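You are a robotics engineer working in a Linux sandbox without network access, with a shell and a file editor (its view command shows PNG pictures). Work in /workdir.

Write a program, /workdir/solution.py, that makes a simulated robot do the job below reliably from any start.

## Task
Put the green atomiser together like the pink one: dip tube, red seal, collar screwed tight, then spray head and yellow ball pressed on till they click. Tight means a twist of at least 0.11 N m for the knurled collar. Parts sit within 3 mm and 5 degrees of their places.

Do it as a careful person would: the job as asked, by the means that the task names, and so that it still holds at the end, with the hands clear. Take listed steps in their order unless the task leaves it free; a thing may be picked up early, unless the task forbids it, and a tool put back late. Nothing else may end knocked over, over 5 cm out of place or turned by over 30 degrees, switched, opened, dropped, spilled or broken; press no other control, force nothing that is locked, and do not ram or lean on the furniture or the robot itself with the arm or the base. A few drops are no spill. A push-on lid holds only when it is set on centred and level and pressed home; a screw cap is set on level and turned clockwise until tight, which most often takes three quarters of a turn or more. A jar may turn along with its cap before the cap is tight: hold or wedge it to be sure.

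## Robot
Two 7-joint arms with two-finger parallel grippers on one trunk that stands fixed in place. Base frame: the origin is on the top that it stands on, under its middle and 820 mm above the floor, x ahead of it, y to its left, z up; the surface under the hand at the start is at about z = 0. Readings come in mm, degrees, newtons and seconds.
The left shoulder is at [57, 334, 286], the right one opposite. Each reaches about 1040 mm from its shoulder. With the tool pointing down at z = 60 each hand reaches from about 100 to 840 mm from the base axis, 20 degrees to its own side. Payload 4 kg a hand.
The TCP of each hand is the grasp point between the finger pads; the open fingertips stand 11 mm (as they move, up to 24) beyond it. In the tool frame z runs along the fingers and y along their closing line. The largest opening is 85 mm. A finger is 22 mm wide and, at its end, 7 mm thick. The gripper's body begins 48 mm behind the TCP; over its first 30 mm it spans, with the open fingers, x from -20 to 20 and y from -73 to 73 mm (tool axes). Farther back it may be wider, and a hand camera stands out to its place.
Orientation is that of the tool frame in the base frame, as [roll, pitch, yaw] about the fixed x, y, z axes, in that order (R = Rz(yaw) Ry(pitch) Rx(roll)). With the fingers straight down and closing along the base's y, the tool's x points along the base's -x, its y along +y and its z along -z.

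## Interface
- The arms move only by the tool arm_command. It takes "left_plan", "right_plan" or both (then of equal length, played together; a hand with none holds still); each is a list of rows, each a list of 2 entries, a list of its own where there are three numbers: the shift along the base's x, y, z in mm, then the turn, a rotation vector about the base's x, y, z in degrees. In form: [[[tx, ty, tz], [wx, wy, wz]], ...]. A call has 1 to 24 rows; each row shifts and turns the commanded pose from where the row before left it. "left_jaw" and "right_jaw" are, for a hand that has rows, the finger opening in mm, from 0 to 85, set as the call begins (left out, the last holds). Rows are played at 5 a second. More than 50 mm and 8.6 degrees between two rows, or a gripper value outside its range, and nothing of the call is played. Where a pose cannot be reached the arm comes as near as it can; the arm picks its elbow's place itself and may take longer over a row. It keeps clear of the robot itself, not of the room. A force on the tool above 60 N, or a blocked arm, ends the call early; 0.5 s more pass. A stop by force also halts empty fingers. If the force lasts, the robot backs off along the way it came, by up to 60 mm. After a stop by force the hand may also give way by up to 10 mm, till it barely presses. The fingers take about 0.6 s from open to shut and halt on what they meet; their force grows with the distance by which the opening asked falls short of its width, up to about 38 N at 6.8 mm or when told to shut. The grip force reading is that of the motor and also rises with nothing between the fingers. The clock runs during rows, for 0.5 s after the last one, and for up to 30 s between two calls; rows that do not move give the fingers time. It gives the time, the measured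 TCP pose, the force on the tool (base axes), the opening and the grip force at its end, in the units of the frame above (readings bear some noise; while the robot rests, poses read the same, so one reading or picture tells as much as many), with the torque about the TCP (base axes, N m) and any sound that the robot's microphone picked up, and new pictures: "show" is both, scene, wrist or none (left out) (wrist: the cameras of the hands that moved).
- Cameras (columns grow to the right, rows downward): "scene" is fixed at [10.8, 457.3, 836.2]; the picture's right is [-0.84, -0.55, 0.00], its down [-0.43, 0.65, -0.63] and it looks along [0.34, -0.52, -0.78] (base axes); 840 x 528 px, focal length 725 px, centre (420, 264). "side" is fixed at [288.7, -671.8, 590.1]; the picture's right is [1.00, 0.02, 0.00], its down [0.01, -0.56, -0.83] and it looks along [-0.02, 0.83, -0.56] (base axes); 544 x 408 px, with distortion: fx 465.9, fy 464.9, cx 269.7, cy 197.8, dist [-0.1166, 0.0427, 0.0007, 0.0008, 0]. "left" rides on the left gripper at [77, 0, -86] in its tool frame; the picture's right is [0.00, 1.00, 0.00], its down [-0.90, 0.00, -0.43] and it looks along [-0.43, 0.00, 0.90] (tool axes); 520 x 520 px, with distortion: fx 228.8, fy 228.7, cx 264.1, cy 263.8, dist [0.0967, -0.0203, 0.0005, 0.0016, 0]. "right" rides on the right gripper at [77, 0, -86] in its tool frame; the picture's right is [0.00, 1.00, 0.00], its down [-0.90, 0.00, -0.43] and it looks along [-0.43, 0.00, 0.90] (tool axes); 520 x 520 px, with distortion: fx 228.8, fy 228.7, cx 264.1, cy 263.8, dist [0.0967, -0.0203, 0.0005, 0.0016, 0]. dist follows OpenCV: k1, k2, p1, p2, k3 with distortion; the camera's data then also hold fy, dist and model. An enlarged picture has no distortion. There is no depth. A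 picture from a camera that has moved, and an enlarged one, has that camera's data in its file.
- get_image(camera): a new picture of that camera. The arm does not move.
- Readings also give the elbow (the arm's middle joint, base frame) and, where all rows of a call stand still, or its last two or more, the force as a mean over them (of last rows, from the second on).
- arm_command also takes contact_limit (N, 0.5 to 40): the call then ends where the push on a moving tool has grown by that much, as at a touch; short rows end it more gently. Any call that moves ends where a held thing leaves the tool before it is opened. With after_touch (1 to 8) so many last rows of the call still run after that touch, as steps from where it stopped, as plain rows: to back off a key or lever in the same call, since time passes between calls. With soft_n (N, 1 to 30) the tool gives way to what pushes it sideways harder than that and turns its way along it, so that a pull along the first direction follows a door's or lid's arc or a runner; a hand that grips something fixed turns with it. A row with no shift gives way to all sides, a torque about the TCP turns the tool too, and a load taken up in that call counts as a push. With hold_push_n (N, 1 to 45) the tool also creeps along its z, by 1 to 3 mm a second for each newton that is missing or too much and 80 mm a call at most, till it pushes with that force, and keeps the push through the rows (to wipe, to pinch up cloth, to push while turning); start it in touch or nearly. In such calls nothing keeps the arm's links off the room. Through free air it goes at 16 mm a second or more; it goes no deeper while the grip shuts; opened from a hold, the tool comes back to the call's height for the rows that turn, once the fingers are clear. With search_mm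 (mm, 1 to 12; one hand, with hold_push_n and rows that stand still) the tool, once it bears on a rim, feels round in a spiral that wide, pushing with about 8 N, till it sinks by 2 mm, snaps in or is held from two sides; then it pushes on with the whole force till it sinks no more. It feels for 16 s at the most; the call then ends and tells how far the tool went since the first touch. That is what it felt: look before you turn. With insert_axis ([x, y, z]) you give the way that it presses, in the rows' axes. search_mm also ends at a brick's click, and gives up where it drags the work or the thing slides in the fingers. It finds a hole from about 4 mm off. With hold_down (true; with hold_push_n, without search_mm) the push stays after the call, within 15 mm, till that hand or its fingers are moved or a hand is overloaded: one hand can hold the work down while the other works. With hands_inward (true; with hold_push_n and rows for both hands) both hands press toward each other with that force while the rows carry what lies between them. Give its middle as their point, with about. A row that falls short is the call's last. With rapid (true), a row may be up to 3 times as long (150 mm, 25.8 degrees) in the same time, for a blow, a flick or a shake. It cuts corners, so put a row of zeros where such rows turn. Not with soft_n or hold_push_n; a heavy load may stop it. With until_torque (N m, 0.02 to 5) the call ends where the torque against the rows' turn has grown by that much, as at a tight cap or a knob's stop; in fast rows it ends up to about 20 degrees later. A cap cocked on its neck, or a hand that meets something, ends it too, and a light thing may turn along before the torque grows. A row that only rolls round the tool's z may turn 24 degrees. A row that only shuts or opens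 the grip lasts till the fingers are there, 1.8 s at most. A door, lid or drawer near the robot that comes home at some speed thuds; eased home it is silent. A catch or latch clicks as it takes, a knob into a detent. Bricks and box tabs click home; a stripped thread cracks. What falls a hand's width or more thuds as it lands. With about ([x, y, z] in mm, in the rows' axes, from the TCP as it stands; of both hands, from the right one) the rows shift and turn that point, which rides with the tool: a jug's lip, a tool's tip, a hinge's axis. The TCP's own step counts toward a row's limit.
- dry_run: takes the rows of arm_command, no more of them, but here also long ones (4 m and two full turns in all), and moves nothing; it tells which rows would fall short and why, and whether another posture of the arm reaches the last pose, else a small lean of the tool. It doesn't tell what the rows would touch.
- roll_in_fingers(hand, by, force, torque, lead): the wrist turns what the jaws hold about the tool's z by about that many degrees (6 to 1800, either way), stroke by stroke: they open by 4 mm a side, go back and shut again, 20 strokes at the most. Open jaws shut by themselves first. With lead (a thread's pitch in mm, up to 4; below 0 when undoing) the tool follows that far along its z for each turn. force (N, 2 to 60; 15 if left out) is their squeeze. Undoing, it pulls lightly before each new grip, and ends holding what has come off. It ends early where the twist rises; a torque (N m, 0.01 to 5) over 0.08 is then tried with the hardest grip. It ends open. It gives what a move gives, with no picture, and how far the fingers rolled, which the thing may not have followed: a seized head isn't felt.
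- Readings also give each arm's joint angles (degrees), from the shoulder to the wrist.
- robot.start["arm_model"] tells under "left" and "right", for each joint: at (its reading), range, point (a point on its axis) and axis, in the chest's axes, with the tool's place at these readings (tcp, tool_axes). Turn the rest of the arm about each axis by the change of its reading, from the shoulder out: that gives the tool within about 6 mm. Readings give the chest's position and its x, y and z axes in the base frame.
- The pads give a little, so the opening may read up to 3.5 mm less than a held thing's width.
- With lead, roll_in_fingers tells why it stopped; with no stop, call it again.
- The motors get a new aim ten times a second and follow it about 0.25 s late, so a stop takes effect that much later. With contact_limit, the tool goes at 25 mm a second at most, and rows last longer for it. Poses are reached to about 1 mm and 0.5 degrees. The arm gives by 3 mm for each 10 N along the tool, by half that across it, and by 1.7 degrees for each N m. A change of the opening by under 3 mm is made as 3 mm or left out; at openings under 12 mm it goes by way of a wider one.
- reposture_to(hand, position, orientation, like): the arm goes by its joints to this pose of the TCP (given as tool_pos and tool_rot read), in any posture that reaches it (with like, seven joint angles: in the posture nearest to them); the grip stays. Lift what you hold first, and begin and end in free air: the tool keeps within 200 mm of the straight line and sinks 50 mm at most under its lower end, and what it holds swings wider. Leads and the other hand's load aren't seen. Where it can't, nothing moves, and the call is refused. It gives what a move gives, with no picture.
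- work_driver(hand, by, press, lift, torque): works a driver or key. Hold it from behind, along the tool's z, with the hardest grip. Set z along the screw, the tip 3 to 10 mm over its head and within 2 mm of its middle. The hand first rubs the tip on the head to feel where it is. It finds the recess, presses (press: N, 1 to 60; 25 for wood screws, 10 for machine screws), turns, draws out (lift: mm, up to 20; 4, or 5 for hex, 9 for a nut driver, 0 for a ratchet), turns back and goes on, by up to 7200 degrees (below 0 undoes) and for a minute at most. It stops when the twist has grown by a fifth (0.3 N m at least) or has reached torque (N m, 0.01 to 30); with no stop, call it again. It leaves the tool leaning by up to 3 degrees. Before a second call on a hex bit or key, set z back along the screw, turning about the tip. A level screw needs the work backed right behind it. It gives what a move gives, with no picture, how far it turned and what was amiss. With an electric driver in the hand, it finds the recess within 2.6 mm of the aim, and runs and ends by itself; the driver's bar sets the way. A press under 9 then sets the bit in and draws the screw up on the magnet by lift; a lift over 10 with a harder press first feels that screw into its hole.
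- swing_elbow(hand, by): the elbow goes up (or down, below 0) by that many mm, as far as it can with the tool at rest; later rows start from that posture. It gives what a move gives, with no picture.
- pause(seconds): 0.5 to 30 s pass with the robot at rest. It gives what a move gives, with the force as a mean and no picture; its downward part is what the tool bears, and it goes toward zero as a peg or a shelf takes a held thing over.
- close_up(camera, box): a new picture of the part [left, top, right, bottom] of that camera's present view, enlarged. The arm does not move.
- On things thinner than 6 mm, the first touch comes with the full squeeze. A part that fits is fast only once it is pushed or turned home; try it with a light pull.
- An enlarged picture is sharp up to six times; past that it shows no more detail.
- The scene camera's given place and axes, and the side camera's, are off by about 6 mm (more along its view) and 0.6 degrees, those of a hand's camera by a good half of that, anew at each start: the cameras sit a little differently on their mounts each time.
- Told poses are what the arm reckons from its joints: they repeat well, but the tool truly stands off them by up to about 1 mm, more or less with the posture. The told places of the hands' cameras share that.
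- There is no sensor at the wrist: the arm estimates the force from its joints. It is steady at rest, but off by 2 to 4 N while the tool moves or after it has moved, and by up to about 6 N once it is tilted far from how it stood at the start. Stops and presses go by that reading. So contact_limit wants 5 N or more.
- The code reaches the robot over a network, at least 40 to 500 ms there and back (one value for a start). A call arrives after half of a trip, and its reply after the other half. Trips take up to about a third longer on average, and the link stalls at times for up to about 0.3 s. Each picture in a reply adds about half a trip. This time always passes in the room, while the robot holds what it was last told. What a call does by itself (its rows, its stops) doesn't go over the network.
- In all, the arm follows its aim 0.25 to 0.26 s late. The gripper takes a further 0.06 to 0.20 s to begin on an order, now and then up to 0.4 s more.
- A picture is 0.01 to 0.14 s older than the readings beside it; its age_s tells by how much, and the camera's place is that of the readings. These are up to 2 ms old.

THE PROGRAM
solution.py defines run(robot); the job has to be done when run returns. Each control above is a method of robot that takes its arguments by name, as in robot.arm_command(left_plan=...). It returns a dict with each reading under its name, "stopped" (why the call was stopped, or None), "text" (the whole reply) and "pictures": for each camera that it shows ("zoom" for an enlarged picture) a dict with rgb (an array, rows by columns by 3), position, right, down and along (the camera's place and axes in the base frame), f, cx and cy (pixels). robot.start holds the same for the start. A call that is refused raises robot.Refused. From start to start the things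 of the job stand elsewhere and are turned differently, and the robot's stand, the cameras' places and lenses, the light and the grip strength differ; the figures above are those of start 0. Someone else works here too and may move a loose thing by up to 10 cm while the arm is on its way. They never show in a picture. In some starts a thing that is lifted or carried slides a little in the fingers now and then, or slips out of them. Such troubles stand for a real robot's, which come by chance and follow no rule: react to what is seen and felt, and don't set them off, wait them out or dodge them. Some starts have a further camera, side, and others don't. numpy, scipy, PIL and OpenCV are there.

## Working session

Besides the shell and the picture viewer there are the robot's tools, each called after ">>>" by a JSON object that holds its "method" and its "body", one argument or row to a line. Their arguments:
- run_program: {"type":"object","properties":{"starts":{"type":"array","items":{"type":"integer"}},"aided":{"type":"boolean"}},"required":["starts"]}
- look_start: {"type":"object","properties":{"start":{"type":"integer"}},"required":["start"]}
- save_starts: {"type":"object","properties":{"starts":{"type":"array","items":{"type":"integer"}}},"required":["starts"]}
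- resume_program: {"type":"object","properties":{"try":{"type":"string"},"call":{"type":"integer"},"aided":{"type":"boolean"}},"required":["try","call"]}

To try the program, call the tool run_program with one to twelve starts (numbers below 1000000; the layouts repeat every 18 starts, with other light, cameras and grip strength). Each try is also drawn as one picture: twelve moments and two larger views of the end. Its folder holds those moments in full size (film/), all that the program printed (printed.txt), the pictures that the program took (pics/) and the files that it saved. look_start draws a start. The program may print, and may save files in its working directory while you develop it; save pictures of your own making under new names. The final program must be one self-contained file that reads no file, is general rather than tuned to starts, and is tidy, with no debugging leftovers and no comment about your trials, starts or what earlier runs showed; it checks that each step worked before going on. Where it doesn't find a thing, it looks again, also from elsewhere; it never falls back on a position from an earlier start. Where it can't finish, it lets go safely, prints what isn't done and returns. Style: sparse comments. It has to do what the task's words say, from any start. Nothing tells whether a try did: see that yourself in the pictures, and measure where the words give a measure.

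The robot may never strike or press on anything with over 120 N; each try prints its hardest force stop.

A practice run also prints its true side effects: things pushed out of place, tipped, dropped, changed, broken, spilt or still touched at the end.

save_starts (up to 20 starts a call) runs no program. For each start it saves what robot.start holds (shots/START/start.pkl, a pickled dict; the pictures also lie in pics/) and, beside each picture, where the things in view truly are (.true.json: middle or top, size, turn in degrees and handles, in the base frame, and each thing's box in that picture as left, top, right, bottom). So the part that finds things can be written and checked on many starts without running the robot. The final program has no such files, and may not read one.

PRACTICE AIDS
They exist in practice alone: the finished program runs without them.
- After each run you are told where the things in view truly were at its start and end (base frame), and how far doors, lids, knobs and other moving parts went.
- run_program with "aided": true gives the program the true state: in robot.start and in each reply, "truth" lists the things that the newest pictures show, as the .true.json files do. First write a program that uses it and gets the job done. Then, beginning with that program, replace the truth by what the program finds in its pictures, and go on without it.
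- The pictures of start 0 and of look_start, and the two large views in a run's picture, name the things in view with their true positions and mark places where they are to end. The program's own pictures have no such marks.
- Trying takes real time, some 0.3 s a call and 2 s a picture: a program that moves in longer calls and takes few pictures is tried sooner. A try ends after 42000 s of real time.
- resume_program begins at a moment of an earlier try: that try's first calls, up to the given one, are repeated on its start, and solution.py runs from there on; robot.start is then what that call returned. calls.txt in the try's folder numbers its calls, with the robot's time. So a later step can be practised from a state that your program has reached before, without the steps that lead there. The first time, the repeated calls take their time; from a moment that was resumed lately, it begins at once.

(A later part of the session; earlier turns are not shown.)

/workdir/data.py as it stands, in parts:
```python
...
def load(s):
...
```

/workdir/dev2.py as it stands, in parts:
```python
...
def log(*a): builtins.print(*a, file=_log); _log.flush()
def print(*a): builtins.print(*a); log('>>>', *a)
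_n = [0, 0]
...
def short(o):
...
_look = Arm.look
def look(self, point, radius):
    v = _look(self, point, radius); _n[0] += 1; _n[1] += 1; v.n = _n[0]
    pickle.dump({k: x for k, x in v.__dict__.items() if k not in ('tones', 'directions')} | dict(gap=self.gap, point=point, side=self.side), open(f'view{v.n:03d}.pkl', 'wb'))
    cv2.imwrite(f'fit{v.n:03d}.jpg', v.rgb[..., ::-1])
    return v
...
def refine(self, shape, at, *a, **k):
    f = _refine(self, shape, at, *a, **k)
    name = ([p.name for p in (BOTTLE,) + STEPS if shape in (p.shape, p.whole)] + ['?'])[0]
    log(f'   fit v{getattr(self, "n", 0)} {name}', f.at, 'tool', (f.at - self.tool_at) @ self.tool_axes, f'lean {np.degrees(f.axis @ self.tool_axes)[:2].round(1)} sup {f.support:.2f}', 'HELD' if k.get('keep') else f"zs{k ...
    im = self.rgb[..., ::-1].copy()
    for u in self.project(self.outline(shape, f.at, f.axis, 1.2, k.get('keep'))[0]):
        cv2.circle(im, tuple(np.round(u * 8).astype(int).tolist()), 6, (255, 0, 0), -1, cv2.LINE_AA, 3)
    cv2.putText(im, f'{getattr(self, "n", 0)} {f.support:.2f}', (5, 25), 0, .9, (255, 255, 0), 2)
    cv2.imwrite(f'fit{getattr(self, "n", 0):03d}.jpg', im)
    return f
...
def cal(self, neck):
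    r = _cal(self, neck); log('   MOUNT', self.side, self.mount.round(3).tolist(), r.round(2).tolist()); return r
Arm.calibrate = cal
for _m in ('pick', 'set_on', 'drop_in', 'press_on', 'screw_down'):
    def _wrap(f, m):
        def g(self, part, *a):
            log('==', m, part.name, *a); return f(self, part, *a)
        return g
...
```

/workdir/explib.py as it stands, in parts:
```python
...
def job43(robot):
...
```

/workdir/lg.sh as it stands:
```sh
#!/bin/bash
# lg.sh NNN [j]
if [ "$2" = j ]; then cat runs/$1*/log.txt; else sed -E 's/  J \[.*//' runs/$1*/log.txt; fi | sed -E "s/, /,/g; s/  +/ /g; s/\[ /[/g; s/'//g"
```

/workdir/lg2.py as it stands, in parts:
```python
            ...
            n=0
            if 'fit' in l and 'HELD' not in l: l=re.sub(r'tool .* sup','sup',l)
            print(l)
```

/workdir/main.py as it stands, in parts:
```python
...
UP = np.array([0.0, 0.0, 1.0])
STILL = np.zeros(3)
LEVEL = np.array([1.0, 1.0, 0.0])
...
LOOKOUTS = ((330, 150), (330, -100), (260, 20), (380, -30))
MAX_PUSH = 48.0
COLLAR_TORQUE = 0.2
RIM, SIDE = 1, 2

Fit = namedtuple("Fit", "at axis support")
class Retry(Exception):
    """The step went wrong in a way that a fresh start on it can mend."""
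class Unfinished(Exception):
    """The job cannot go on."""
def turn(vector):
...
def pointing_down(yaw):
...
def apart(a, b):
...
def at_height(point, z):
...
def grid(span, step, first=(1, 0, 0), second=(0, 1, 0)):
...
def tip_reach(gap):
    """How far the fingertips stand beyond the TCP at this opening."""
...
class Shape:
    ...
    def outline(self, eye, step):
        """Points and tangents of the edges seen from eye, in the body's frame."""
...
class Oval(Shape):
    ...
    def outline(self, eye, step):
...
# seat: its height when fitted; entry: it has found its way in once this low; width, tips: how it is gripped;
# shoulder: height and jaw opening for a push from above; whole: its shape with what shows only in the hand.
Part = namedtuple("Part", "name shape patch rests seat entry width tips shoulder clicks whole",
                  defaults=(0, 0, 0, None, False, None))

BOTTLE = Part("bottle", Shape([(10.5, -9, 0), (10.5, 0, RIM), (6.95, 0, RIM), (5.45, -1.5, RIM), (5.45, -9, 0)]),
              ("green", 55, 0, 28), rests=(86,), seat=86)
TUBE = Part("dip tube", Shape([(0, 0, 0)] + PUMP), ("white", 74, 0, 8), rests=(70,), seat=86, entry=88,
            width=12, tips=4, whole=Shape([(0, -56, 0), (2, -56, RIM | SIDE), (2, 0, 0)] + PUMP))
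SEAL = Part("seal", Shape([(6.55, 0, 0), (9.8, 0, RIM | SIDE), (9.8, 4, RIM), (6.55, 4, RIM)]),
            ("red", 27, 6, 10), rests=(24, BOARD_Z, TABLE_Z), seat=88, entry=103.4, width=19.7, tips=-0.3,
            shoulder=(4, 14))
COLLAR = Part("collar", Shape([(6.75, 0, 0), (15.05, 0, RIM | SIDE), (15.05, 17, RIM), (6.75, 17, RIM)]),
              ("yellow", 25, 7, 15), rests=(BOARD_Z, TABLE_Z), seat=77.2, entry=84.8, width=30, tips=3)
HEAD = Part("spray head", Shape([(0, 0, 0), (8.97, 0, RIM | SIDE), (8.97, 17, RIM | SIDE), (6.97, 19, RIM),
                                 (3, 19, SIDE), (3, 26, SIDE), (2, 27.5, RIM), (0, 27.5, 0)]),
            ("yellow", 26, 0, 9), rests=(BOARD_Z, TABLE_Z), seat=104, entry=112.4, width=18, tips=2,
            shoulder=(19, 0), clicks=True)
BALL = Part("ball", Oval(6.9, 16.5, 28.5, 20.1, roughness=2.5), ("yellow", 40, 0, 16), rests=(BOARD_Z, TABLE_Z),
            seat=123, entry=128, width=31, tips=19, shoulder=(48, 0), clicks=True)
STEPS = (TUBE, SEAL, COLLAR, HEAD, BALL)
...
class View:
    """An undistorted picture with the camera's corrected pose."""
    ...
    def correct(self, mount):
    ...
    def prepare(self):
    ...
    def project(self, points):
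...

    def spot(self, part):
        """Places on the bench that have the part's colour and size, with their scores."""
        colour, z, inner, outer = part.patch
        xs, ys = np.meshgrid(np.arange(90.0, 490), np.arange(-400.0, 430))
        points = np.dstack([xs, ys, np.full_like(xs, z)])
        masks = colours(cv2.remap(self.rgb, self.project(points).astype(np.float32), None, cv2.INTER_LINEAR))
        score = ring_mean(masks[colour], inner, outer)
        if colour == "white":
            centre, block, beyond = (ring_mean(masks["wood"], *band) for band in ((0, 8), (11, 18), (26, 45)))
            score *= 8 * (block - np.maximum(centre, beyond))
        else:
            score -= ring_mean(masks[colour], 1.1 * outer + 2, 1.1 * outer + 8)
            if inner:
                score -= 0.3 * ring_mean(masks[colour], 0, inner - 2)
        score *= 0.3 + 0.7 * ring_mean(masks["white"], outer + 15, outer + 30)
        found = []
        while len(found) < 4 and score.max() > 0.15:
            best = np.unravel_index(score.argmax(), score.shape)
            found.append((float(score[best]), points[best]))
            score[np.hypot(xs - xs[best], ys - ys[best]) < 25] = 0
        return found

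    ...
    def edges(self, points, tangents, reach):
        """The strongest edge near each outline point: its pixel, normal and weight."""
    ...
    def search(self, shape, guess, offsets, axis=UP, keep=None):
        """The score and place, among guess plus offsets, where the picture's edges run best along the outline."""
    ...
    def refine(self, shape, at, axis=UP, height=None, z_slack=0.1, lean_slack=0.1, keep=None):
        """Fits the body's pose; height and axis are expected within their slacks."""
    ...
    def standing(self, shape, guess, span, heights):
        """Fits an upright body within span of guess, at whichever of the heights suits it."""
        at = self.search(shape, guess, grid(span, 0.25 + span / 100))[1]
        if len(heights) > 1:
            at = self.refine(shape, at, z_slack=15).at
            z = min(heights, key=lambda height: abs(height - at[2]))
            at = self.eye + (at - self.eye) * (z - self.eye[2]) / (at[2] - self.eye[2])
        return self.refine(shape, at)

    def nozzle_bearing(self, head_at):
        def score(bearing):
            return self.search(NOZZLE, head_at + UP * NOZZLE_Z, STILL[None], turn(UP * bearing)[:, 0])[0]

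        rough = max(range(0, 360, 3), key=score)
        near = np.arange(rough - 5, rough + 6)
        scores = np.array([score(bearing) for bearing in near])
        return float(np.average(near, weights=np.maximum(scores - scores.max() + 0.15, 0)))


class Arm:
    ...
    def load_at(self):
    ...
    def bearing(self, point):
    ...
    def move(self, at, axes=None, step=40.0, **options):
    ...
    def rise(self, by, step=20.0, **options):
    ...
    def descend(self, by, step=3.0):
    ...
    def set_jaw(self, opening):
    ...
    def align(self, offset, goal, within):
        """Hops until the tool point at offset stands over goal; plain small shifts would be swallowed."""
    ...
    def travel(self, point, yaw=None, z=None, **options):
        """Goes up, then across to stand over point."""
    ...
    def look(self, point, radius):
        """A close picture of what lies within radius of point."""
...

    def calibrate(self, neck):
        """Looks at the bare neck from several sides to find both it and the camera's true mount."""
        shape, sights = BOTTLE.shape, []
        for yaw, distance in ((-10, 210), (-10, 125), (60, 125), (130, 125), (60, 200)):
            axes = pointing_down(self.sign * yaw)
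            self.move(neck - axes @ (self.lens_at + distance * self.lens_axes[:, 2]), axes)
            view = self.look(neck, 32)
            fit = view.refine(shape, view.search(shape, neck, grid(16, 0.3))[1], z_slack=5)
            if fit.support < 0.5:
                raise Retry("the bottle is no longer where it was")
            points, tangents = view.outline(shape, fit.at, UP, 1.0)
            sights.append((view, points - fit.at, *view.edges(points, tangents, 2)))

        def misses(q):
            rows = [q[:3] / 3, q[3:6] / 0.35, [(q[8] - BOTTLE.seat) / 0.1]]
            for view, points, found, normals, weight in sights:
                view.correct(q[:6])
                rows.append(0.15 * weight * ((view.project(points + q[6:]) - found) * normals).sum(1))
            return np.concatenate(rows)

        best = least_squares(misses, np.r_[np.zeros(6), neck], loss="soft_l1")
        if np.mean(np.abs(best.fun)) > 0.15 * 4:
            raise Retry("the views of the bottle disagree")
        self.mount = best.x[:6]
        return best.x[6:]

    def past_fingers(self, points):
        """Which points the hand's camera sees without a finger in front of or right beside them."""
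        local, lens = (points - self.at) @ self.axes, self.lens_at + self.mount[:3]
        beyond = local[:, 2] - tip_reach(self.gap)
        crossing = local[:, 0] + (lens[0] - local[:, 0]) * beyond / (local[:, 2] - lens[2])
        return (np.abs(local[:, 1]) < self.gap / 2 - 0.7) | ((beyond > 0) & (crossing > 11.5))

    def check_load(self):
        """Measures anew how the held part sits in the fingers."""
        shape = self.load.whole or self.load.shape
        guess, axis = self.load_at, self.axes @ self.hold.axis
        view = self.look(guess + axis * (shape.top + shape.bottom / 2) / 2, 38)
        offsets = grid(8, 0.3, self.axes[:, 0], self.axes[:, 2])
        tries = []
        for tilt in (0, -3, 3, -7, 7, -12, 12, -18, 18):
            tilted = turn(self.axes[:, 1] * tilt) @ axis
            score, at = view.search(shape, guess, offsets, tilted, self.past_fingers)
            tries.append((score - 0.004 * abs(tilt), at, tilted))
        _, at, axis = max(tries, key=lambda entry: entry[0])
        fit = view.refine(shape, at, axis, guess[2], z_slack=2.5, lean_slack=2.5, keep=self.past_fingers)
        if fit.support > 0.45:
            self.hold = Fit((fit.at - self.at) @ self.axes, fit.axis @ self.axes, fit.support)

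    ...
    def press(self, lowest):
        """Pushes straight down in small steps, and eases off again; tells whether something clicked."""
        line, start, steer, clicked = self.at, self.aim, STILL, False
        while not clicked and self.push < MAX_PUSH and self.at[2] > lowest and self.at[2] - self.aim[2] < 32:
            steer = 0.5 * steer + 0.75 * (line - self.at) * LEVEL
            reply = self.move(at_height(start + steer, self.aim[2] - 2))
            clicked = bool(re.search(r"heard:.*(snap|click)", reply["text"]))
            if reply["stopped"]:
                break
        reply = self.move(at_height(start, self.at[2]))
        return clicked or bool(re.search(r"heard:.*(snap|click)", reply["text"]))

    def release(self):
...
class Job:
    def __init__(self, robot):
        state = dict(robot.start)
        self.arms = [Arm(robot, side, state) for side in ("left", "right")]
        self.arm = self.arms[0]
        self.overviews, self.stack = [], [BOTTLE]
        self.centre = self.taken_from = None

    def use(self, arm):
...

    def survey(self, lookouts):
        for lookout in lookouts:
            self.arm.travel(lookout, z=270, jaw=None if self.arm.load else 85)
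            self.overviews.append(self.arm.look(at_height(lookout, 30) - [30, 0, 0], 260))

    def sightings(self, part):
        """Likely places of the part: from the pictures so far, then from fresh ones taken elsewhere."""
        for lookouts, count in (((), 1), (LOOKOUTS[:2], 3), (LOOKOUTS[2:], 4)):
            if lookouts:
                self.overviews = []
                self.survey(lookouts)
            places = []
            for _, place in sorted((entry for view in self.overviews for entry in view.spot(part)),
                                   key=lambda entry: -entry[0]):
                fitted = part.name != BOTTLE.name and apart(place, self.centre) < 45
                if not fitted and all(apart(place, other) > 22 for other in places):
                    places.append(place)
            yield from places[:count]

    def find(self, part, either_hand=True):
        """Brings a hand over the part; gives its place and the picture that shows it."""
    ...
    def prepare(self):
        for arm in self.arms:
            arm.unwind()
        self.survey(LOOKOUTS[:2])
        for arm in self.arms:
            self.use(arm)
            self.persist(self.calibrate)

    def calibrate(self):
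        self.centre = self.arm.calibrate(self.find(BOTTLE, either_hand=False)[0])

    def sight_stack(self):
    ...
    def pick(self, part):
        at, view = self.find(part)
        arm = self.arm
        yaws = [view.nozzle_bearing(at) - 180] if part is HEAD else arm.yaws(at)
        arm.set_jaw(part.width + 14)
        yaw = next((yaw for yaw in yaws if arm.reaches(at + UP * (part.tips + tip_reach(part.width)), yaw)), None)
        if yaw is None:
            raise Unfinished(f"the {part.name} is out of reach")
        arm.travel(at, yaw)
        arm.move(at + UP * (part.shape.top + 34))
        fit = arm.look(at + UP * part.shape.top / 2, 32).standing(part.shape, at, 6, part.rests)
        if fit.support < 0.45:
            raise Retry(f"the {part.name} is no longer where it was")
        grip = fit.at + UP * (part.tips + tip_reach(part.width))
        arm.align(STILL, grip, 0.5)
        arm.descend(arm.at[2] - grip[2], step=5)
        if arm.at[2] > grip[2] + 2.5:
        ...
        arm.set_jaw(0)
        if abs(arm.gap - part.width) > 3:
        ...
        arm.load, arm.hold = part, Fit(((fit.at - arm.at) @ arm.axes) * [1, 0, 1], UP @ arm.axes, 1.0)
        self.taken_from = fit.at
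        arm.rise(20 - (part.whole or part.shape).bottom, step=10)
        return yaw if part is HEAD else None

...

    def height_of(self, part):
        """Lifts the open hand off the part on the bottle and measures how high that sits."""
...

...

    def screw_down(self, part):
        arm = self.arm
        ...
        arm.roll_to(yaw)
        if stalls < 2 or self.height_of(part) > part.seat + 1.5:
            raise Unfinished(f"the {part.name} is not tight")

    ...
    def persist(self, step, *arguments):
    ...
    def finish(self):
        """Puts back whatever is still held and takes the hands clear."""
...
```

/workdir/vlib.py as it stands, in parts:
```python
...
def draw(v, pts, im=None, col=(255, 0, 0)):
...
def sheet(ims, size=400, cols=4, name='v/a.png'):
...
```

```bash
cd /workdir && for s in 2 15 42 45; do python3 lg2.py 019_start$s | sed -n '1p;/pick spray head/,$p' | grep -v '^  \.\.'| cut -c1-130; done; for s in 2 15 42 45; do ./lg.sh 019_start$s | grep -E 'HELD|roll' | grep -vE 'ball|head' | cut -c1-220; done
```

```text
##### runs/019_start2
== pick spray head
 fit v30 spray head [316.45 -70.24 12. ] sup 0.82 zs0
 fit v31 spray head [316.48 -69.55 12. ] sup 0.88 zs0
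#142 287s l {jaw: 0.0} [316.5,-69.1,37.7] y13 F [2,1,0] gap 17.9 
== set_on spray head 13.174632637550616
 fit v32 collar [304.72 15.12 77.2 ] sup 0.82 zs0
 fit v33 spray head [304.55 17.25 125.99] tool [0.32 0.85 26.21] lean [0. 0.3] sup 0.91 HELD
#151 296s l {cl: 7} [305.5,14.5,136.2] y13 F [2,0,1] gap 17.9 TOUCH 
== press_on spray head
#158 302s l [305.6,13.8,129.8] y13 F [-2,3,17] gap 17.9 [heard: snap] 
 fit v34 spray head [305.39 13.76 104.17] sup 0.94 zs3
== pick ball
 fit v35 ball [285.7 -151.28 12. ] sup 1.00 zs0
 fit v36 ball [286.1 -151.48 12. ] sup 0.90 zs0
#175 319s l {jaw: 0.0} [286.3,-151.7,54.7] y-0 F [1,1,1] gap 30.4 
== set_on ball None
 fit v37 spray head [305.67 13.87 104. ] sup 0.86 zs0
 fit v38 ball [307.22 15.98 145.44] tool [-1.37 -0.11 41.76] lean [3.8 -0.2] sup 0.96 HELD
#185 330s l {cl: 7} [307.9,13.6,167.6] y-0 tilt0.3,-3.5 F [1,2,2] gap 31.5 TOUCH 
== press_on ball
#193 336s l [308.6,13.4,165.7] y-0 tilt0.4,-3.5 F [-1,5,29] gap 31.5 [heard: snap] 
 fit v39 ball [306.3 13.74 124.56] sup 0.93 zs3
>>> The atomiser is put together.
##### runs/019_start15
== pick spray head
 fit v30 spray head [267.34 -206.41 12. ] sup 0.93 zs0
 fit v31 spray head [267.1 -206.79 12. ] sup 0.89 zs0
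#139 280s l {jaw: 0.0} [265.8,-206.8,38.9] y-10 F [-1,2,2] gap 18.1 
== set_on spray head -9.927046314669553
 fit v32 collar [289.26 -124.48 77.2 ] sup 0.84 zs0
 fit v33 spray head [288.39 -125.16 125.91] tool [-0.99 -0.27 26.69] lean [0. 0.1] sup 0.95 HELD
#151 295s l {cl: 7} [288.2,-124.0,137.6] y-10 F [-2,0,2] gap 18.1 TOUCH 
== press_on spray head
#160 303s l [288.3,-124.2,130.3] y-10 F [-4,4,19] gap 18.1 [heard: snap] 
 fit v34 spray head [289.76 -124.74 103.96] sup 0.95 zs3
== pick ball
 fit v35 ball [283.97 144.44 12. ] sup 0.14 zs0
 fit v38 ball [207.65 -270.59 12. ] sup 1.00 zs0
 fit v39 ball [207.65 -270.76 12.01] sup 0.91 zs0
#187 344s l {jaw: 0.0} [208.0,-270.7,54.7] y-50 F [-2,0,1] gap 30.0 
== set_on ball None
 fit v40 spray head [289.9 -124.48 104. ] sup 0.96 zs0
 fit v41 ball [289.34 -125.8 145.71] tool [-1.38 -0.01 41.38] lean [6.7 0.2] sup 0.94 HELD
#199 358s l {cl: 7} [294.2,-124.9,168.2] y-0 tilt-0.6,-6.6 F [-1,2,2] gap 31.3 TOUCH 
== press_on ball
#207 364s l [295.0,-125.3,165.4] y0 tilt-0.3,-6.1 F [0,6,24] gap 31.3 [heard: snap] 
 fit v42 ball [289.95 -124.93 124.48] sup 0.95 zs3
>>> The atomiser is put together.
##### runs/019_start42
== pick spray head
 fit v30 spray head [290.36 -111.85 12. ] sup 0.87 zs0
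 fit v31 spray head [290.46 -111.52 12. ] sup 0.87 zs0
#138 277s l {jaw: 0.0} [290.2,-110.9,39.1] y4 F [0,0,1] gap 18.0 
== set_on spray head 3.5642009224775677
 fit v32 collar [293.37 -25.73 77.21] sup 0.81 zs0
 fit v33 spray head [293.04 -25.01 128.15] tool [0.19 0.39 27.05] lean [0.3 -0.1] sup 0.80 HELD
#150 291s l {cl: 7} [293.3,-26.7,137.2] y4 F [1,1,0] gap 18.0 TOUCH 
== press_on spray head
#156 296s l [293.1,-26.6,132.4] y4 F [-1,1,14] gap 18.0 [heard: snap] 
 fit v34 spray head [293.77 -26.19 105.07] sup 0.70 zs3
== pick ball
 fit v35 ball [246.62 -186.46 12. ] sup 1.00 zs0
 fit v36 ball [246.68 -186.91 12. ] sup 0.93 zs0
#172 312s l {jaw: 0.0} [246.6,-186.2,55.1] y0 F [1,1,1] gap 30.3 
== set_on ball None
 fit v37 spray head [294.31 -25.99 104. ] sup 0.79 zs0
 fit v38 ball [294.6 -25.54 145.38] tool [0.4 0.21 42.72] lean [-0.3 1.2] sup 0.94 HELD
#184 326s l {cl: 7} [294.3,-26.0,169.2] y0 F [-1,0,1] gap 31.6 TOUCH 
== press_on ball
#192 332s l [295.0,-26.8,165.6] y0 F [-2,2,24] gap 31.6 [heard: snap] 
 fit v39 ball [294.05 -26.13 124.37] sup 0.95 zs3
>>> The atomiser is put together.
##### runs/019_start45
== pick spray head
 fit v30 spray head [325.29 -73.94 12. ] sup 0.85 zs0
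 fit v31 spray head [325.35 -74.4 12.01] sup 0.89 zs0
#146 288s l {jaw: 0.0} [325.3,-74.3,38.7] y11 F [1,1,0] gap 18.0 
== set_on spray head 12.01362013702419
 fit v32 collar [314.34 10.25 77.2 ] sup 0.75 zs0
 fit v33 spray head [314.36 10.88 127.47] tool [0.3 -0.07 26.43] lean [0.4 0.1] sup 0.88 HELD
#159 303s l {cl: 7} [314.6,10.6,138.0] y11 F [1,2,2] gap 18.0 TOUCH 
== press_on spray head
 fit v34 spray head [315.73 9.94 109.15] sup 0.61 zs3
#178 322s l {jaw: 0.0} [313.8,10.8,156.3] y11 F [1,1,1] gap 5.9 
#188 331s l [314.6,10.0,149.1] y11 F [2,4,26] gap 5.9 [heard: snap] 
 fit v35 spray head [315.75 9.93 105.88] sup 0.52 zs3
== pick ball
 fit v36 ball [293.15 -155.12 12. ] sup 1.00 zs0
 fit v37 ball [293.48 -155.37 12. ] sup 0.91 zs0
#205 348s l {jaw: 0.0} [293.4,-155.6,55.2] y-0 F [1,1,1] gap 30.4 
== set_on ball None
 fit v38 spray head [316.79 10.38 104. ] sup 0.55 zs0
 fit v39 ball [316.87 10.68 144.62] tool [0.35 -0.1 42.58] lean [-0.2 -0.4] sup 0.96 HELD
#214 359s l {cl: 7} [317.0,9.8,168.9] y-0 F [-1,-1,2] gap 31.6 TOUCH 
== press_on ball
#223 366s l [318.7,9.7,165.1] y-0 F [1,3,30] gap 31.6 [heard: snap] 
 fit v40 ball [317.26 9.87 124.83] sup 0.96 zs3
>>> The atomiser is put together.
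 fit v18 dip tube [303.45 15.88 156.14] tool [-0.35 0.38 28.96] lean [0.6 -0.2] sup 0.84 HELD
 fit v23 seal [304.95 14.31 124.93] tool [-1.59 0.2 23.26] lean [0.4 -1.4] sup 0.86 HELD
 fit v28 collar [304.83 15.09 126.09] tool [-1.38 0.24 27.31] lean [0.2 -0.1] sup 0.93 HELD
#123 198s r roll {by: 500,force: 20,torque: 0.2,lead: 2} [304.7,14.3,107.2] y-260 F [1,0,0] gap 44.5 [fingers rolled: 500.0,strokes: 4] 
#124 250s r roll {by: 500,force: 20,torque: 0.2,lead: 2} [304.1,13.7,105.3] y-138 F [0,-1,0] gap 44.8 the twist at the wrist rose to the torque asked for [fingers rolled: 467.0,strokes: 5] 
#125 262s r roll {by: 500,force: 20,torque: 0.2,lead: 2} [304.0,13.8,105.2] y-146 F [1,1,1] gap 44.8 the twist at the wrist rose to the torque asked for [fingers rolled: 2.0,strokes: 2] 
 fit v18 dip tube [288.33 -124.3 154.31] tool [-0.99 -0.35 29.29] lean [0.7 -0. ] sup 0.70 HELD
 fit v23 seal [288.32 -123.97 125.72] tool [-0.65 -0.21 24.78] lean [1.1 -0.2] sup 0.86 HELD
 fit v28 collar [288.11 -123.23 125.69] tool [-0.45 0.07 27.11] lean [0.8 -0.1] sup 0.98 HELD
#122 199s r roll {by: 500,force: 20,torque: 0.2,lead: 2} [287.9,-124.1,107.1] y-261 F [-1,-1,0] gap 44.3 [fingers rolled: 500.0,strokes: 4] 
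#123 242s r roll {by: 500,force: 20,torque: 0.2,lead: 2} [288.0,-125.6,104.3] y-314 F [0,0,1] gap 44.3 the twist at the wrist rose to the torque asked for [fingers rolled: 432.0,strokes: 5] 
#124 254s r roll {by: 500,force: 20,torque: 0.2,lead: 2} [286.6,-125.6,104.0] y-324 F [1,0,0] gap 44.3 the twist at the wrist rose to the torque asked for [fingers rolled: 2.0,strokes: 2] 
 fit v18 dip tube [293.6 -27.18 155.32] tool [0.3 -0.13 27.98] lean [0.8 -0.2] sup 0.81 HELD
 fit v23 seal [293.9 -25.3 127.1] tool [-0.42 0.39 23.5 ] lean [0.3 2.2] sup 0.91 HELD
 fit v28 collar [295.42 -26.58 127.18] tool [-0.02 0.22 27.52] lean [0.2 -0.3] sup 0.94 HELD
#121 190s r roll {by: 500,force: 20,torque: 0.2,lead: 2} [293.6,-27.0,106.9] y-260 F [0,0,-1] gap 43.9 [fingers rolled: 500.0,strokes: 4] 
#122 242s r roll {by: 500,force: 20,torque: 0.2,lead: 2} [294.3,-27.1,107.3] y-199 tilt-0.1,1.3 F [1,-1,0] gap 43.9 the twist at the wrist rose to the torque asked for [fingers rolled: 462.0,strokes: 6] 
#123 254s r roll {by: 500,force: 20,torque: 0.2,lead: 2} [294.1,-26.8,107.2] y-208 tilt-0.2,1.0 F [1,-1,-1] gap 43.5 the twist at the wrist rose to the torque asked for [fingers rolled: 2.0,strokes: 2] 
 fit v18 dip tube [315.59 12.08 153.84] tool [-0.59 0.03 29.36] lean [0.6 -0.2] sup 0.74 HELD
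 fit v23 seal [315.53 13.56 126.58] tool [-0.53 -0.19 24.82] lean [0.5 -0.2] sup 0.91 HELD
 fit v28 collar [314.7 11.45 123.18] tool [-1.25 -0.15 27.82] lean [0.4 -0.4] sup 0.95 HELD
#124 195s r roll {by: 500,force: 20,torque: 0.2,lead: 2} [314.5,10.9,106.0] y-260 F [1,1,0] gap 44.3 [fingers rolled: 500.0,strokes: 4] 
#125 247s r roll {by: 500,force: 20,torque: 0.2,lead: 2} [314.5,11.0,103.7] y-136 F [0,2,1] gap 44.3 the twist at the wrist rose to the torque asked for [fingers rolled: 467.0,strokes: 5] 
#126 259s r roll {by: 500,force: 20,torque: 0.2,lead: 2} [314.6,11.0,103.7] y-144 F [1,2,0] gap 44.0 the twist at the wrist rose to the torque asked for [fingers rolled: 2.0,strokes: 2] 
```

```bash
cd /workdir && cp main.py main_v1.py && python3 - <<'E'
s=open('main.py').read()
def rep(a,b):
    global s
    assert s.count(a)==1,(s.count(a),a)
    s=s.replace(a,b)
a=s.index('    def calibrate(self, neck):'); b=s.index('    def past_fingers')
s=s[:a]+'''    def calibrate(self, neck):
        """Looks at the bare neck from several sides to find both it and the camera's true mount."""
        def misses(q):
            rows = [q[:3] / 4, q[3:6] / 0.35, [(q[8] - BOTTLE.seat) / 0.1]]
            for view, points, found, normals, weight in sights:
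                view.correct(q[:6])
                rows.append(0.15 * weight * ((view.project(points + q[6:]) - found) * normals).sum(1))
            return np.concatenate(rows)

        shape, sights, mount = BOTTLE.shape, [], self.mount
        for yaw, distance in ((0, None), (-10, 125), (60, 125), (130, 125), (60, 200)):
            if distance:
                axes = pointing_down(self.sign * yaw)
                self.move(neck - axes @ (self.lens_at + distance * self.lens_axes[:, 2]), axes)
            span = 10 if distance else 28
            view = self.look(neck, span + 20)
            fit = view.refine(shape, view.search(shape, neck, grid(span, 0.3))[1], z_slack=10)
            points, tangents = view.outline(shape, fit.at, UP, 1.0)
            sights.append((view, points - fit.at, *view.edges(points, tangents, 2)))
            best = least_squares(misses, np.r_[self.mount, neck if distance else fit.at], loss="soft_l1")
            if fit.support < 0.6 or np.mean(np.abs(best.fun)) > 0.3:
                self.mount = mount
                return None
            self.mount, neck = best.x[:6], best.x[6:]
        return neck

'''+s[b:]
rep('''        tries = []
        for tilt in (0, -3, 3, -7, 7, -12, 12, -18, 18):
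            tilted = turn(self.axes[:, 1] * tilt) @ axis
            score, at = view.search(shape, guess, offsets, tilted, self.past_fingers)
            tries.append((score - 0.004 * abs(tilt), at, tilted))
        _, at, axis = max(tries, key=lambda entry: entry[0])
        fit = view.refine(shape, at, axis, guess[2], z_slack=2.5, lean_slack=2.5, keep=self.past_fingers)
''','''        tilts = np.outer((0, -3, 3, -7, 7, -12, 12, -18, 18), self.axes[:, 1])
        fit = view.leaning(shape, guess, offsets, tilts, axis, self.past_fingers)
''')
rep('''    def nozzle_bearing(self''','''    def leaning(self, shape, guess, offsets, tilts, axis=UP, keep=None):
        """Fits a body that may be shifted by any of the offsets and turned by about any of the tilts."""
        tries = []
        for tilt in tilts:
            score, at = self.search(shape, guess, offsets, turn(tilt) @ axis, keep)
            tries.append((score - 0.004 * np.linalg.norm(tilt), at, turn(tilt) @ axis))
        _, at, axis = max(tries, key=lambda entry: entry[0])
        return self.refine(shape, at, axis, guess[2], z_slack=2.5, lean_slack=2.5, keep=keep)

    def nozzle_bearing(self''')
rep('''        line, start, steer, clicked = self.at, self.aim, STILL, False
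''','''        line, start, steer, clicked = self.at, self.aim, STILL, False
        inward = (self.shoulder - line) * LEVEL / apart(self.shoulder, line)
''')
rep('''            reply = self.move(at_height(start + steer, self.aim[2] - 2))
''','''            z = self.aim[2] - 2
            reply = self.move(at_height(start + steer + inward * SPLAY * (self.at[2] - z), z))
''')
rep('MAX_PUSH = 48.0\n','MAX_PUSH = 48.0\nSPLAY = 0.25  # a pressing hand gives outward by this share of its give upward\n')
rep('''        self.overviews, self.stack = [], [BOTTLE]
        self.centre = self.taken_from = None
''','''        self.overviews, self.emptied, self.stack = [], [], [BOTTLE]
        self.centre = self.taken_from = None
''')
rep('''    def survey(self, lookouts):
        for lookout''','''    def survey(self, lookouts):
        self.overviews, self.emptied = [], []
        for lookout''')
rep('''                self.overviews = []
                self.survey(lookouts)
            places = []
''','''                self.survey(lookouts)
            places = []
''')
rep("all(apart(place, other) > 22 for other in places)","all(apart(place, other) > 22 for other in places + self.emptied)")
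rep('''        self.taken_from = fit.at
''','''        self.taken_from = fit.at
        self.emptied.append(fit.at)
''')
rep('''            self.persist(self.calibrate)

    def calibrate(self):
        self.centre = self.arm.calibrate(self.find(BOTTLE, either_hand=False)[0])
''','''            self.calibrate()

    def calibrate(self):
        for place in self.sightings(BOTTLE):
            if self.arm.travel(place):
                self.centre = self.arm.calibrate(at_height(place, BOTTLE.seat))
                if self.centre is not None:
                    return
        raise Unfinished("the bottle was not found")
''')
rep('shoulder=(19, 0)','shoulder=(19, 10)')
rep('shoulder=(48, 0)','shoulder=(46.5, 14)')
open('main.py','w').write(s)
E
cat vlib.py
```

```text
import pickle, glob, numpy as np, cv2
def loadview(run, n, View):
    d = pickle.load(open(glob.glob(f'runs/{run:03d}*')[0] + f'/view{n:03d}.pkl', 'rb'))
    v = View.__new__(View); v.__dict__.update(d)
    v.tones = cv2.GaussianBlur(np.sqrt(v.rgb.astype(np.float32) + 8) * 16, (0, 0), 0.8)
    return v
def draw(v, pts, im=None, col=(255, 0, 0)):
    im = v.rgb[..., ::-1].copy() if im is None else im
    for u in v.project(pts): cv2.circle(im, tuple(np.round(u * 8).astype(int).tolist()), 6, col, -1, cv2.LINE_AA, 3)
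    return im
def sheet(ims, size=400, cols=4, name='v/a.png'):
    ims = [cv2.resize(i, (size, size), interpolation=cv2.INTER_AREA) for i in ims]
    cols = min(cols, len(ims))
    while len(ims) % cols: ims.append(np.zeros_like(ims[0]))
    cv2.imwrite(name, np.vstack([np.hstack(ims[i:i + cols]) for i in range(0, len(ims), cols)]))
```

```bash
cd /workdir && cat >> vlib.py <<'E'
def lv(run, n, View):
    d = pickle.load(open(f'runs/{run}/view{n:03d}.pkl', 'rb'))
    v = View.__new__(View); v.__dict__.update(d); v.prepare()
    return v
E
cat > t20.py <<'E'
from main import *
from vlib import *
import time
np.set_printoptions(precision=2,suppress=True)
C={43:(290.47,-102.56),45:(314.34,10.25),42:(293.37,-25.73),2:(304.72,15.12),15:(289.26,-124.48)}
ims=[]
for s,ns,part in ((43,(34,35,36,42,44),HEAD),(45,(34,35,38),HEAD),(42,(34,37),HEAD),(2,(34,37),HEAD),(43,(50,),BALL),(45,(40,),BALL),(15,(42,),BALL),(42,(39,),BALL)):
  for n in ns:
    v=lv(f'019_start{s}',n,View); t=time.time()
    seat=at_height(C[s],part.seat)
    heights=np.arange(-2,part.entry-part.seat+3,0.4)
    offsets=(grid(1.2,0.4)[:,None]+heights[:,None]*UP).reshape(-1,3)
    f=v.leaning(part.shape,seat+2*UP,offsets-2*UP,grid(3,3))
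    c=v.standing(COLLAR.shape,at_height(C[s],77.2),3,(77.2,))
    print(s,n,part.name,f.at-seat,np.degrees(f.axis[:2]),round(f.support,2),'collar',c.at[:2]-C[s],round(c.support,2),round(time.time()-t,2))
    ims.append(draw(v,v.outline(COLLAR.shape,c.at,c.axis,1.2)[0],draw(v,v.outline(part.shape,f.at,f.axis,1.2)[0]),(0,0,255)))
sheet(ims)
E
python3 t20.py
```

```text
43 34 spray head [ 0.64 -1.11  3.48] [ 5.23 -1.1 ] 0.93 collar [-0.01 -1.23] 0.77 0.31
43 35 spray head [ 0.22 -0.73  0.26] [ 6.39 -1.6 ] 0.91 collar [ 0.11 -0.97] 0.71 0.29
43 36 spray head [ 0.36 -1.13 -0.33] [ 4.85 -1.82] 0.93 collar [ 0.11 -1.4 ] 0.77 0.31
43 42 spray head [ 0.53 -1.25 -0.06] [ 4.07 -1.68] 0.92 collar [ 0.3  -1.47] 0.72 0.29
43 44 spray head [ 0.63 -0.97 -0.11] [ 4.05 -1.66] 0.92 collar [ 0.38 -1.21] 0.69 0.31
45 34 spray head [ 0.34 -0.46  4.05] [4.43 0.68] 0.92 collar [ 1.   -0.29] 0.68 0.31
45 35 spray head [-0.38 -0.63  0.18] [7.2  1.27] 0.9 collar [ 0.76 -0.36] 0.67 0.28
45 38 spray head [-0.43 -0.36  0.79] [7.24 1.41] 0.93 collar [ 0.99 -0.05] 0.66 0.29
42 34 spray head [-0.23 -0.51  0.96] [1.93 0.13] 0.9 collar [0.18 0.05] 0.67 0.31
42 37 spray head [-0.12 -0.3   0.91] [2.08 0.11] 0.93 collar [0.32 0.24] 0.66 0.3
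2 34 spray head [ 0.57 -1.36  0.35] [ 0.05 -0.09] 0.95 collar [ 0.75 -0.92] 0.71 0.28
2 37 spray head [ 0.75 -1.23  0.49] [ 0.05 -0.05] 0.85 collar [ 0.95 -0.83] 0.69 0.3
43 50 ball [ 1.82 -0.77  1.53] [ 3.27 -2.86] 0.95 collar [ 0.04 -1.64] 0.63 0.19
45 40 ball [ 0.84 -0.45  1.23] [4.77 0.15] 0.98 collar [ 1.12 -0.12] 0.59 0.2
15 42 ball [ 0.45 -0.42  1.67] [ 0.31 -0.07] 0.96 collar [-0.21 -0.34] 0.61 0.2
42 39 ball [ 0.47 -0.48  1.54] [0.22 0.14] 0.95 collar [ 0.09 -0.39] 0.55 0.18
```

View /workdir/v/a.png

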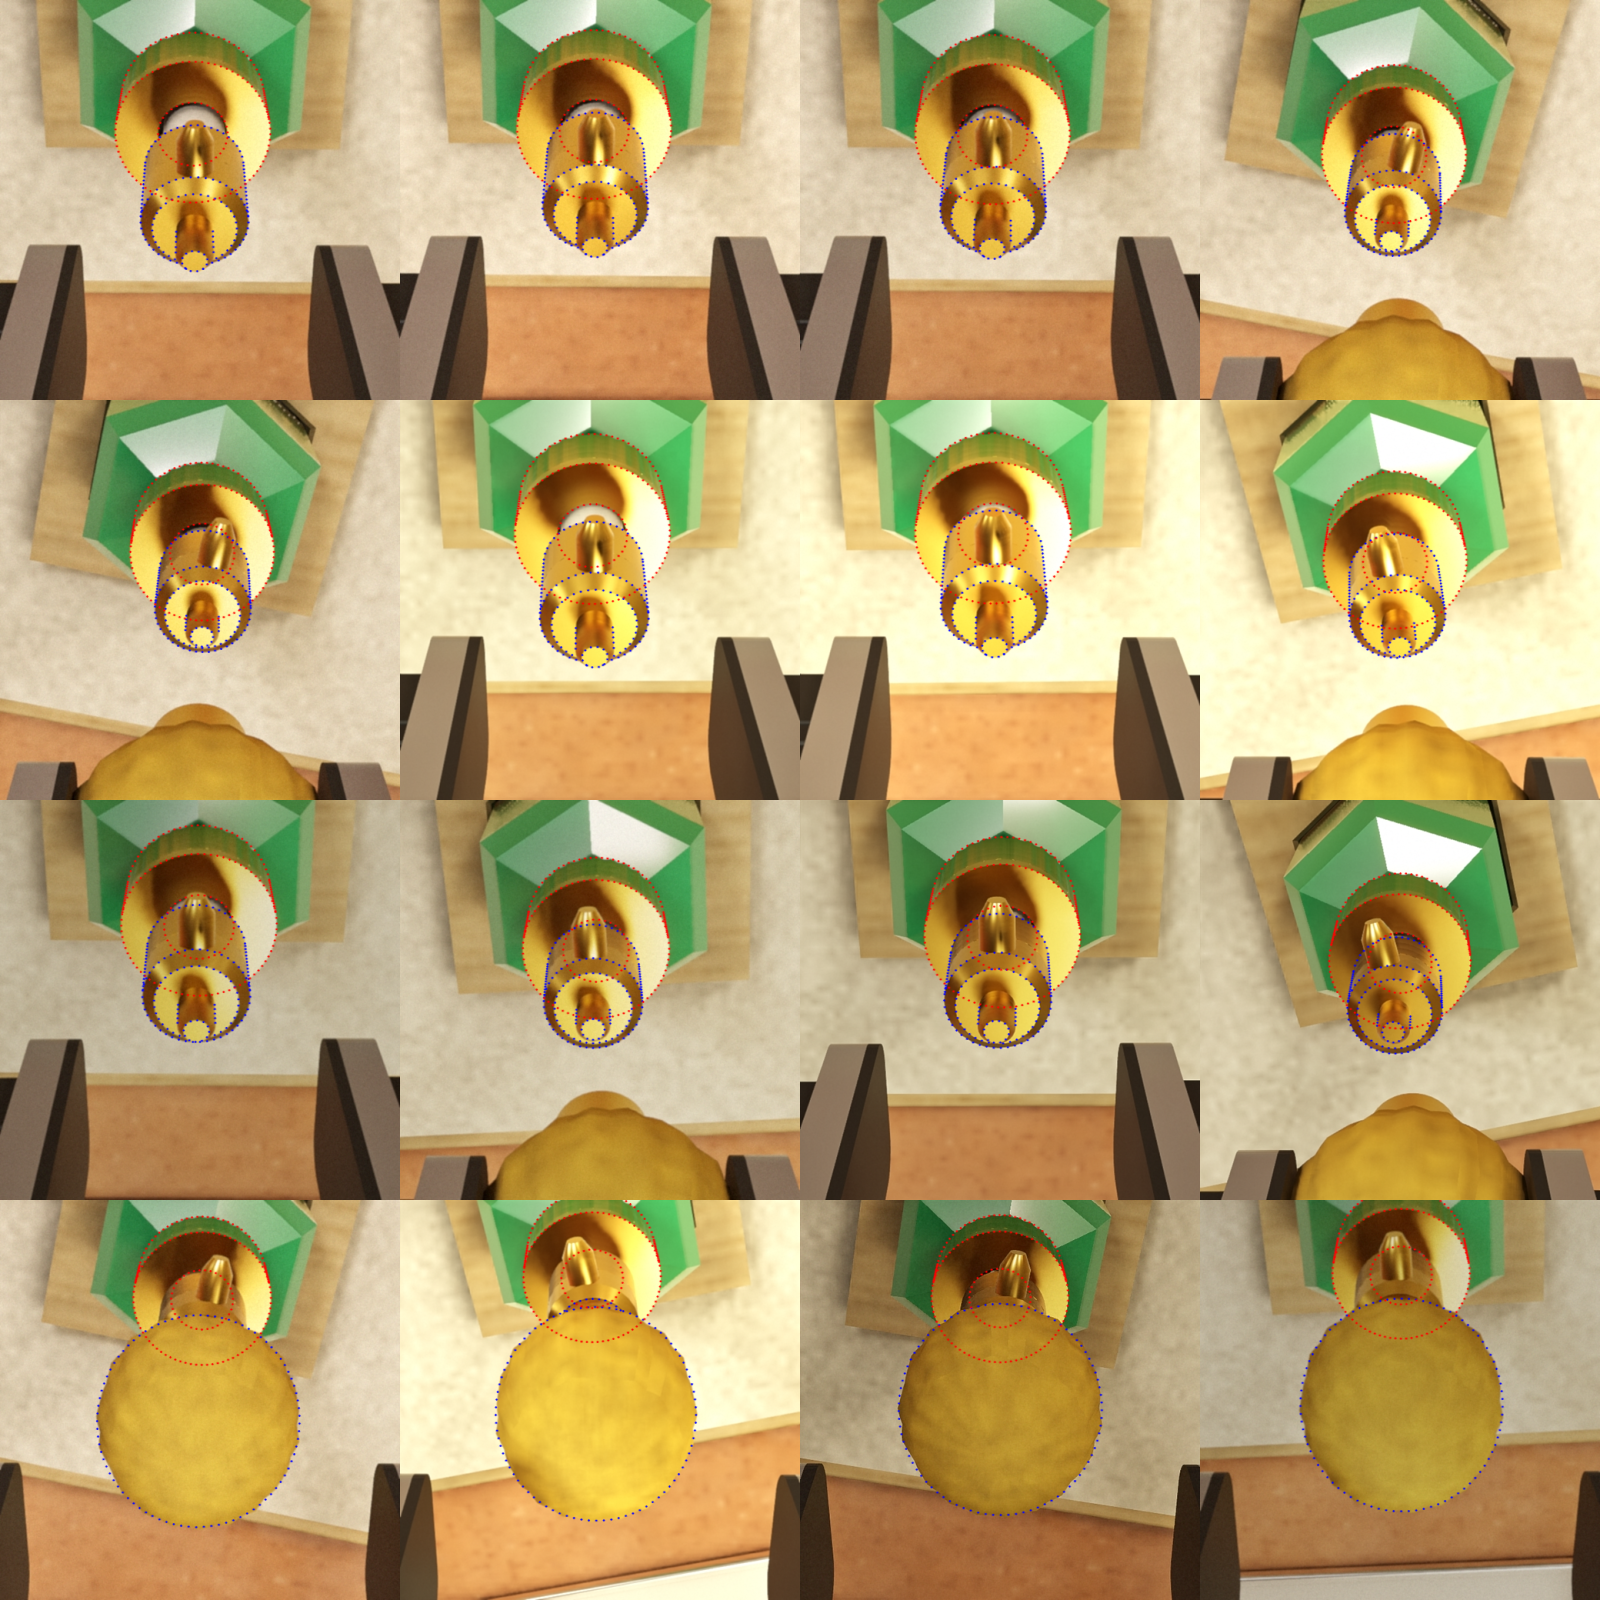

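```bash
cd /workdir && python3 - <<'E'
s=open('main.py').read()
def rep(a,b):
    global s
    assert s.count(a)==1,(s.count(a),a)
    s=s.replace(a,b)
rep('''            z = min(heights, key=lambda height: abs(height - at[2]))
            at = self.eye + (at - self.eye) * (z - self.eye[2]) / (at[2] - self.eye[2])
''','''            at = self.in_line(at, min(heights, key=lambda height: abs(height - at[2])))
''')
rep('''    def spot(self, part):''','''    def in_line(self, point, z):
        """The point at height z that shows where this one does."""
        return self.eye + (point - self.eye) * (z - self.eye[2]) / (point[2] - self.eye[2])

    def spot(self, part):''')
rep("def leaning(self, shape, guess, offsets, tilts, axis=UP, keep=None):","def leaning(self, shape, guess, offsets, tilts, axis=UP, height=None, keep=None):")
rep("return self.refine(shape, at, axis, guess[2], z_slack=2.5","return self.refine(shape, at, axis, height, z_slack=2.5")
rep("tilts, axis, self.past_fingers)","tilts, axis, guess[2], self.past_fingers)")
a=s.index('    def height_of(self'); b=s.index('    def screw_down')
s=s[:a]+'''    def inspect(self, part):
        """Lifts the open hand off the part on the bottle and measures how that sits."""
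        arm, shape = self.arm, part.shape
        seat = at_height(self.centre, part.seat)
        arm.move(at_height(arm.aim, max(part.entry + shape.top, 114) + 34), step=15)
        view = arm.look(seat + UP * (shape.top + part.entry - part.seat) / 2, 36)
        heights = np.arange(-2, part.entry - part.seat + 3, 0.4)
        offsets = (grid(1.2, 0.4)[:, None] + heights[:, None] * UP).reshape(-1, 3)
        fit = view.leaning(shape, seat, offsets, grid(3, 3))
        if fit.support < 0.35:
            raise Retry(f"the {part.name} is not on the bottle")
        return fit, view

    def drop_in(self, part):
        self.arm.release()
        if self.inspect(part)[0].at[2] > part.seat + 2:
            raise Unfinished(f"the {part.name} is not all the way in")

    def press_on(self, part):
        """Presses the part home in the grip or, if it slides there, with the fingertips from above."""
        arm = self.arm
        beyond = 2.5 if part.crown else 0.6
        clicked = arm.press(arm.at[2] - arm.load_at[2] + part.seat - beyond)
        arm.release()
        shoulder, jaw = part.shoulder
        reach = shoulder + tip_reach(jaw)
        for pushes_left in (2, 1, 0):
            fit, view = self.inspect(part)
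            if fit.at[2] < part.seat + 2 * part.shape.roughness and (clicked or not part.crown):
                return self.straighten(part, fit, view) if part.crown else None
            if pushes_left:
                middle = fit.at + fit.axis * shoulder
                arm.move(at_height(middle, arm.aim[2]), pointing_down(arm.yaw))
                arm.align(STILL, middle, 0.5)
                arm.descend(arm.at[2] - fit.at[2] - reach - 3.5)
                arm.set_jaw(jaw)
                clicked |= arm.press(part.seat + reach - 3)
                arm.rise(2, jaw=part.width + 14)
        raise Unfinished(f"the {part.name} did not go home")

    def straighten(self, part, fit, view):
        """A snapped-on part may lean; pinching its crown brings that back over the collar."""
        arm, (height, width) = self.arm, part.crown
        for pinches_left in range(4, -1, -1):
            self.centre = view.standing(COLLAR.shape, at_height(self.centre, COLLAR.seat), 3, [COLLAR.seat]).at
            miss = (view.in_line(fit.at + fit.axis * height, part.seat + height) - self.centre) * LEVEL
            if np.linalg.norm(miss) < (1.0 if pinches_left > 1 else 1.8):
                return
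            if pinches_left:
                least = arm.sign * arm.bearing(self.centre) + 12
                yaw = arm.sign * (least + (arm.sign * np.degrees(np.arctan2(miss[1], miss[0])) + 90 - least) % 180)
                goal = at_height(self.centre - 0.2 * miss, part.seat + height - 4 + tip_reach(width))
                arm.move(at_height(goal, arm.aim[2]), pointing_down(yaw), jaw=width + 20)
                arm.descend(arm.at[2] - goal[2], step=5)
                arm.align(STILL, goal, 0.4)
                arm.set_jaw(0)
                arm.set_jaw(part.width + 14)
                fit, view = self.inspect(part)
        raise Unfinished(f"the {part.name} leans")

'''+s[b:]
rep("self.height_of(part) > part.seat + 1.5","self.inspect(part)[0].at[2] > part.seat + 1.5")
rep("shoulder clicks whole","shoulder crown whole")
rep("defaults=(0, 0, 0, None, False, None)","defaults=(0, 0, 0, None, None, None)")
rep("shoulder=(19, 10), clicks=True","shoulder=(19, 10), crown=(25, 6)")
rep("seat=123, entry=128, width=31, tips=19, shoulder=(46.5, 14), clicks=True","seat=123.4, entry=128, width=31, tips=19, shoulder=(46.5, 14), crown=(28.5, 31)")
rep('''# shoulder: height and jaw opening for a push from above; whole: its shape with what shows only in the hand.''','''# shoulder: height and jaw opening for a push from above; crown: height and width of the top of one that snaps on;
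# whole: its shape with what shows only in the hand.''')
open('main.py','w').write(s)
s=open('dev2.py').read()
s=s.replace("'press_on', 'screw_down')","'press_on', 'screw_down', 'straighten')").replace("log('==', m, part.name, *a)","log('==', m, part.name, *a[:1] if m == 'set_on' else ())")
s=s.replace("f'lean {np.degrees(f.axis @ self.tool_axes)[:2].round(1)} sup","f'lean {np.degrees(f.axis @ self.tool_axes if k.get(\"keep\") else f.axis)[:2].round(1)} sup")
s=s.replace("log('   MOUNT', self.side, self.mount.round(3).tolist(), r.round(2).tolist())","log('   MOUNT', self.side, self.mount.round(3).tolist(), r)")
s=s.replace('''    v = _look(self, point, radius); _n[0] += 1; _n[1] += 1; v.n = _n[0]
''','''    rb = self.robot
    class Spy:
        def close_up(s, **k):
            o = rb.close_up(**k)
            if 'truth' in o: log('   T', short(o))
            return o
    self.robot = Spy()
    try: v = _look(self, point, radius)
    finally: self.robot = rb
    _n[0] += 1; _n[1] += 1; v.n = _n[0]
''')
open('dev2.py','w').write(s)
s=open('lg2.py').read()
s=s.replace("re.sub(r'tool .* sup','sup',l)","re.sub(r'tool .* sup','sup',l) if 'zs0' in l else re.sub(r'tool .* lean','lean',l)")
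open('lg2.py','w').write(s)
E
cat > exp23.py <<'E'
def run(robot):
    job, L, R = job43(robot)
    job.stack = [BOTTLE, TUBE, SEAL, COLLAR]; job.arm = L
    L.load, L.hold = HEAD, Fit(np.array([0.02, 0.13, 26.75]), np.array([0, 0, -1.]), 1)
    job.press_on(HEAD); job.stack.append(HEAD)
    job.persist(job.fit, BALL)
    job.finish()
E
cat main.py dev2.py explib.py exp23.py > solution.py; python3 -c "import solution"
```

```text
(no output)
```

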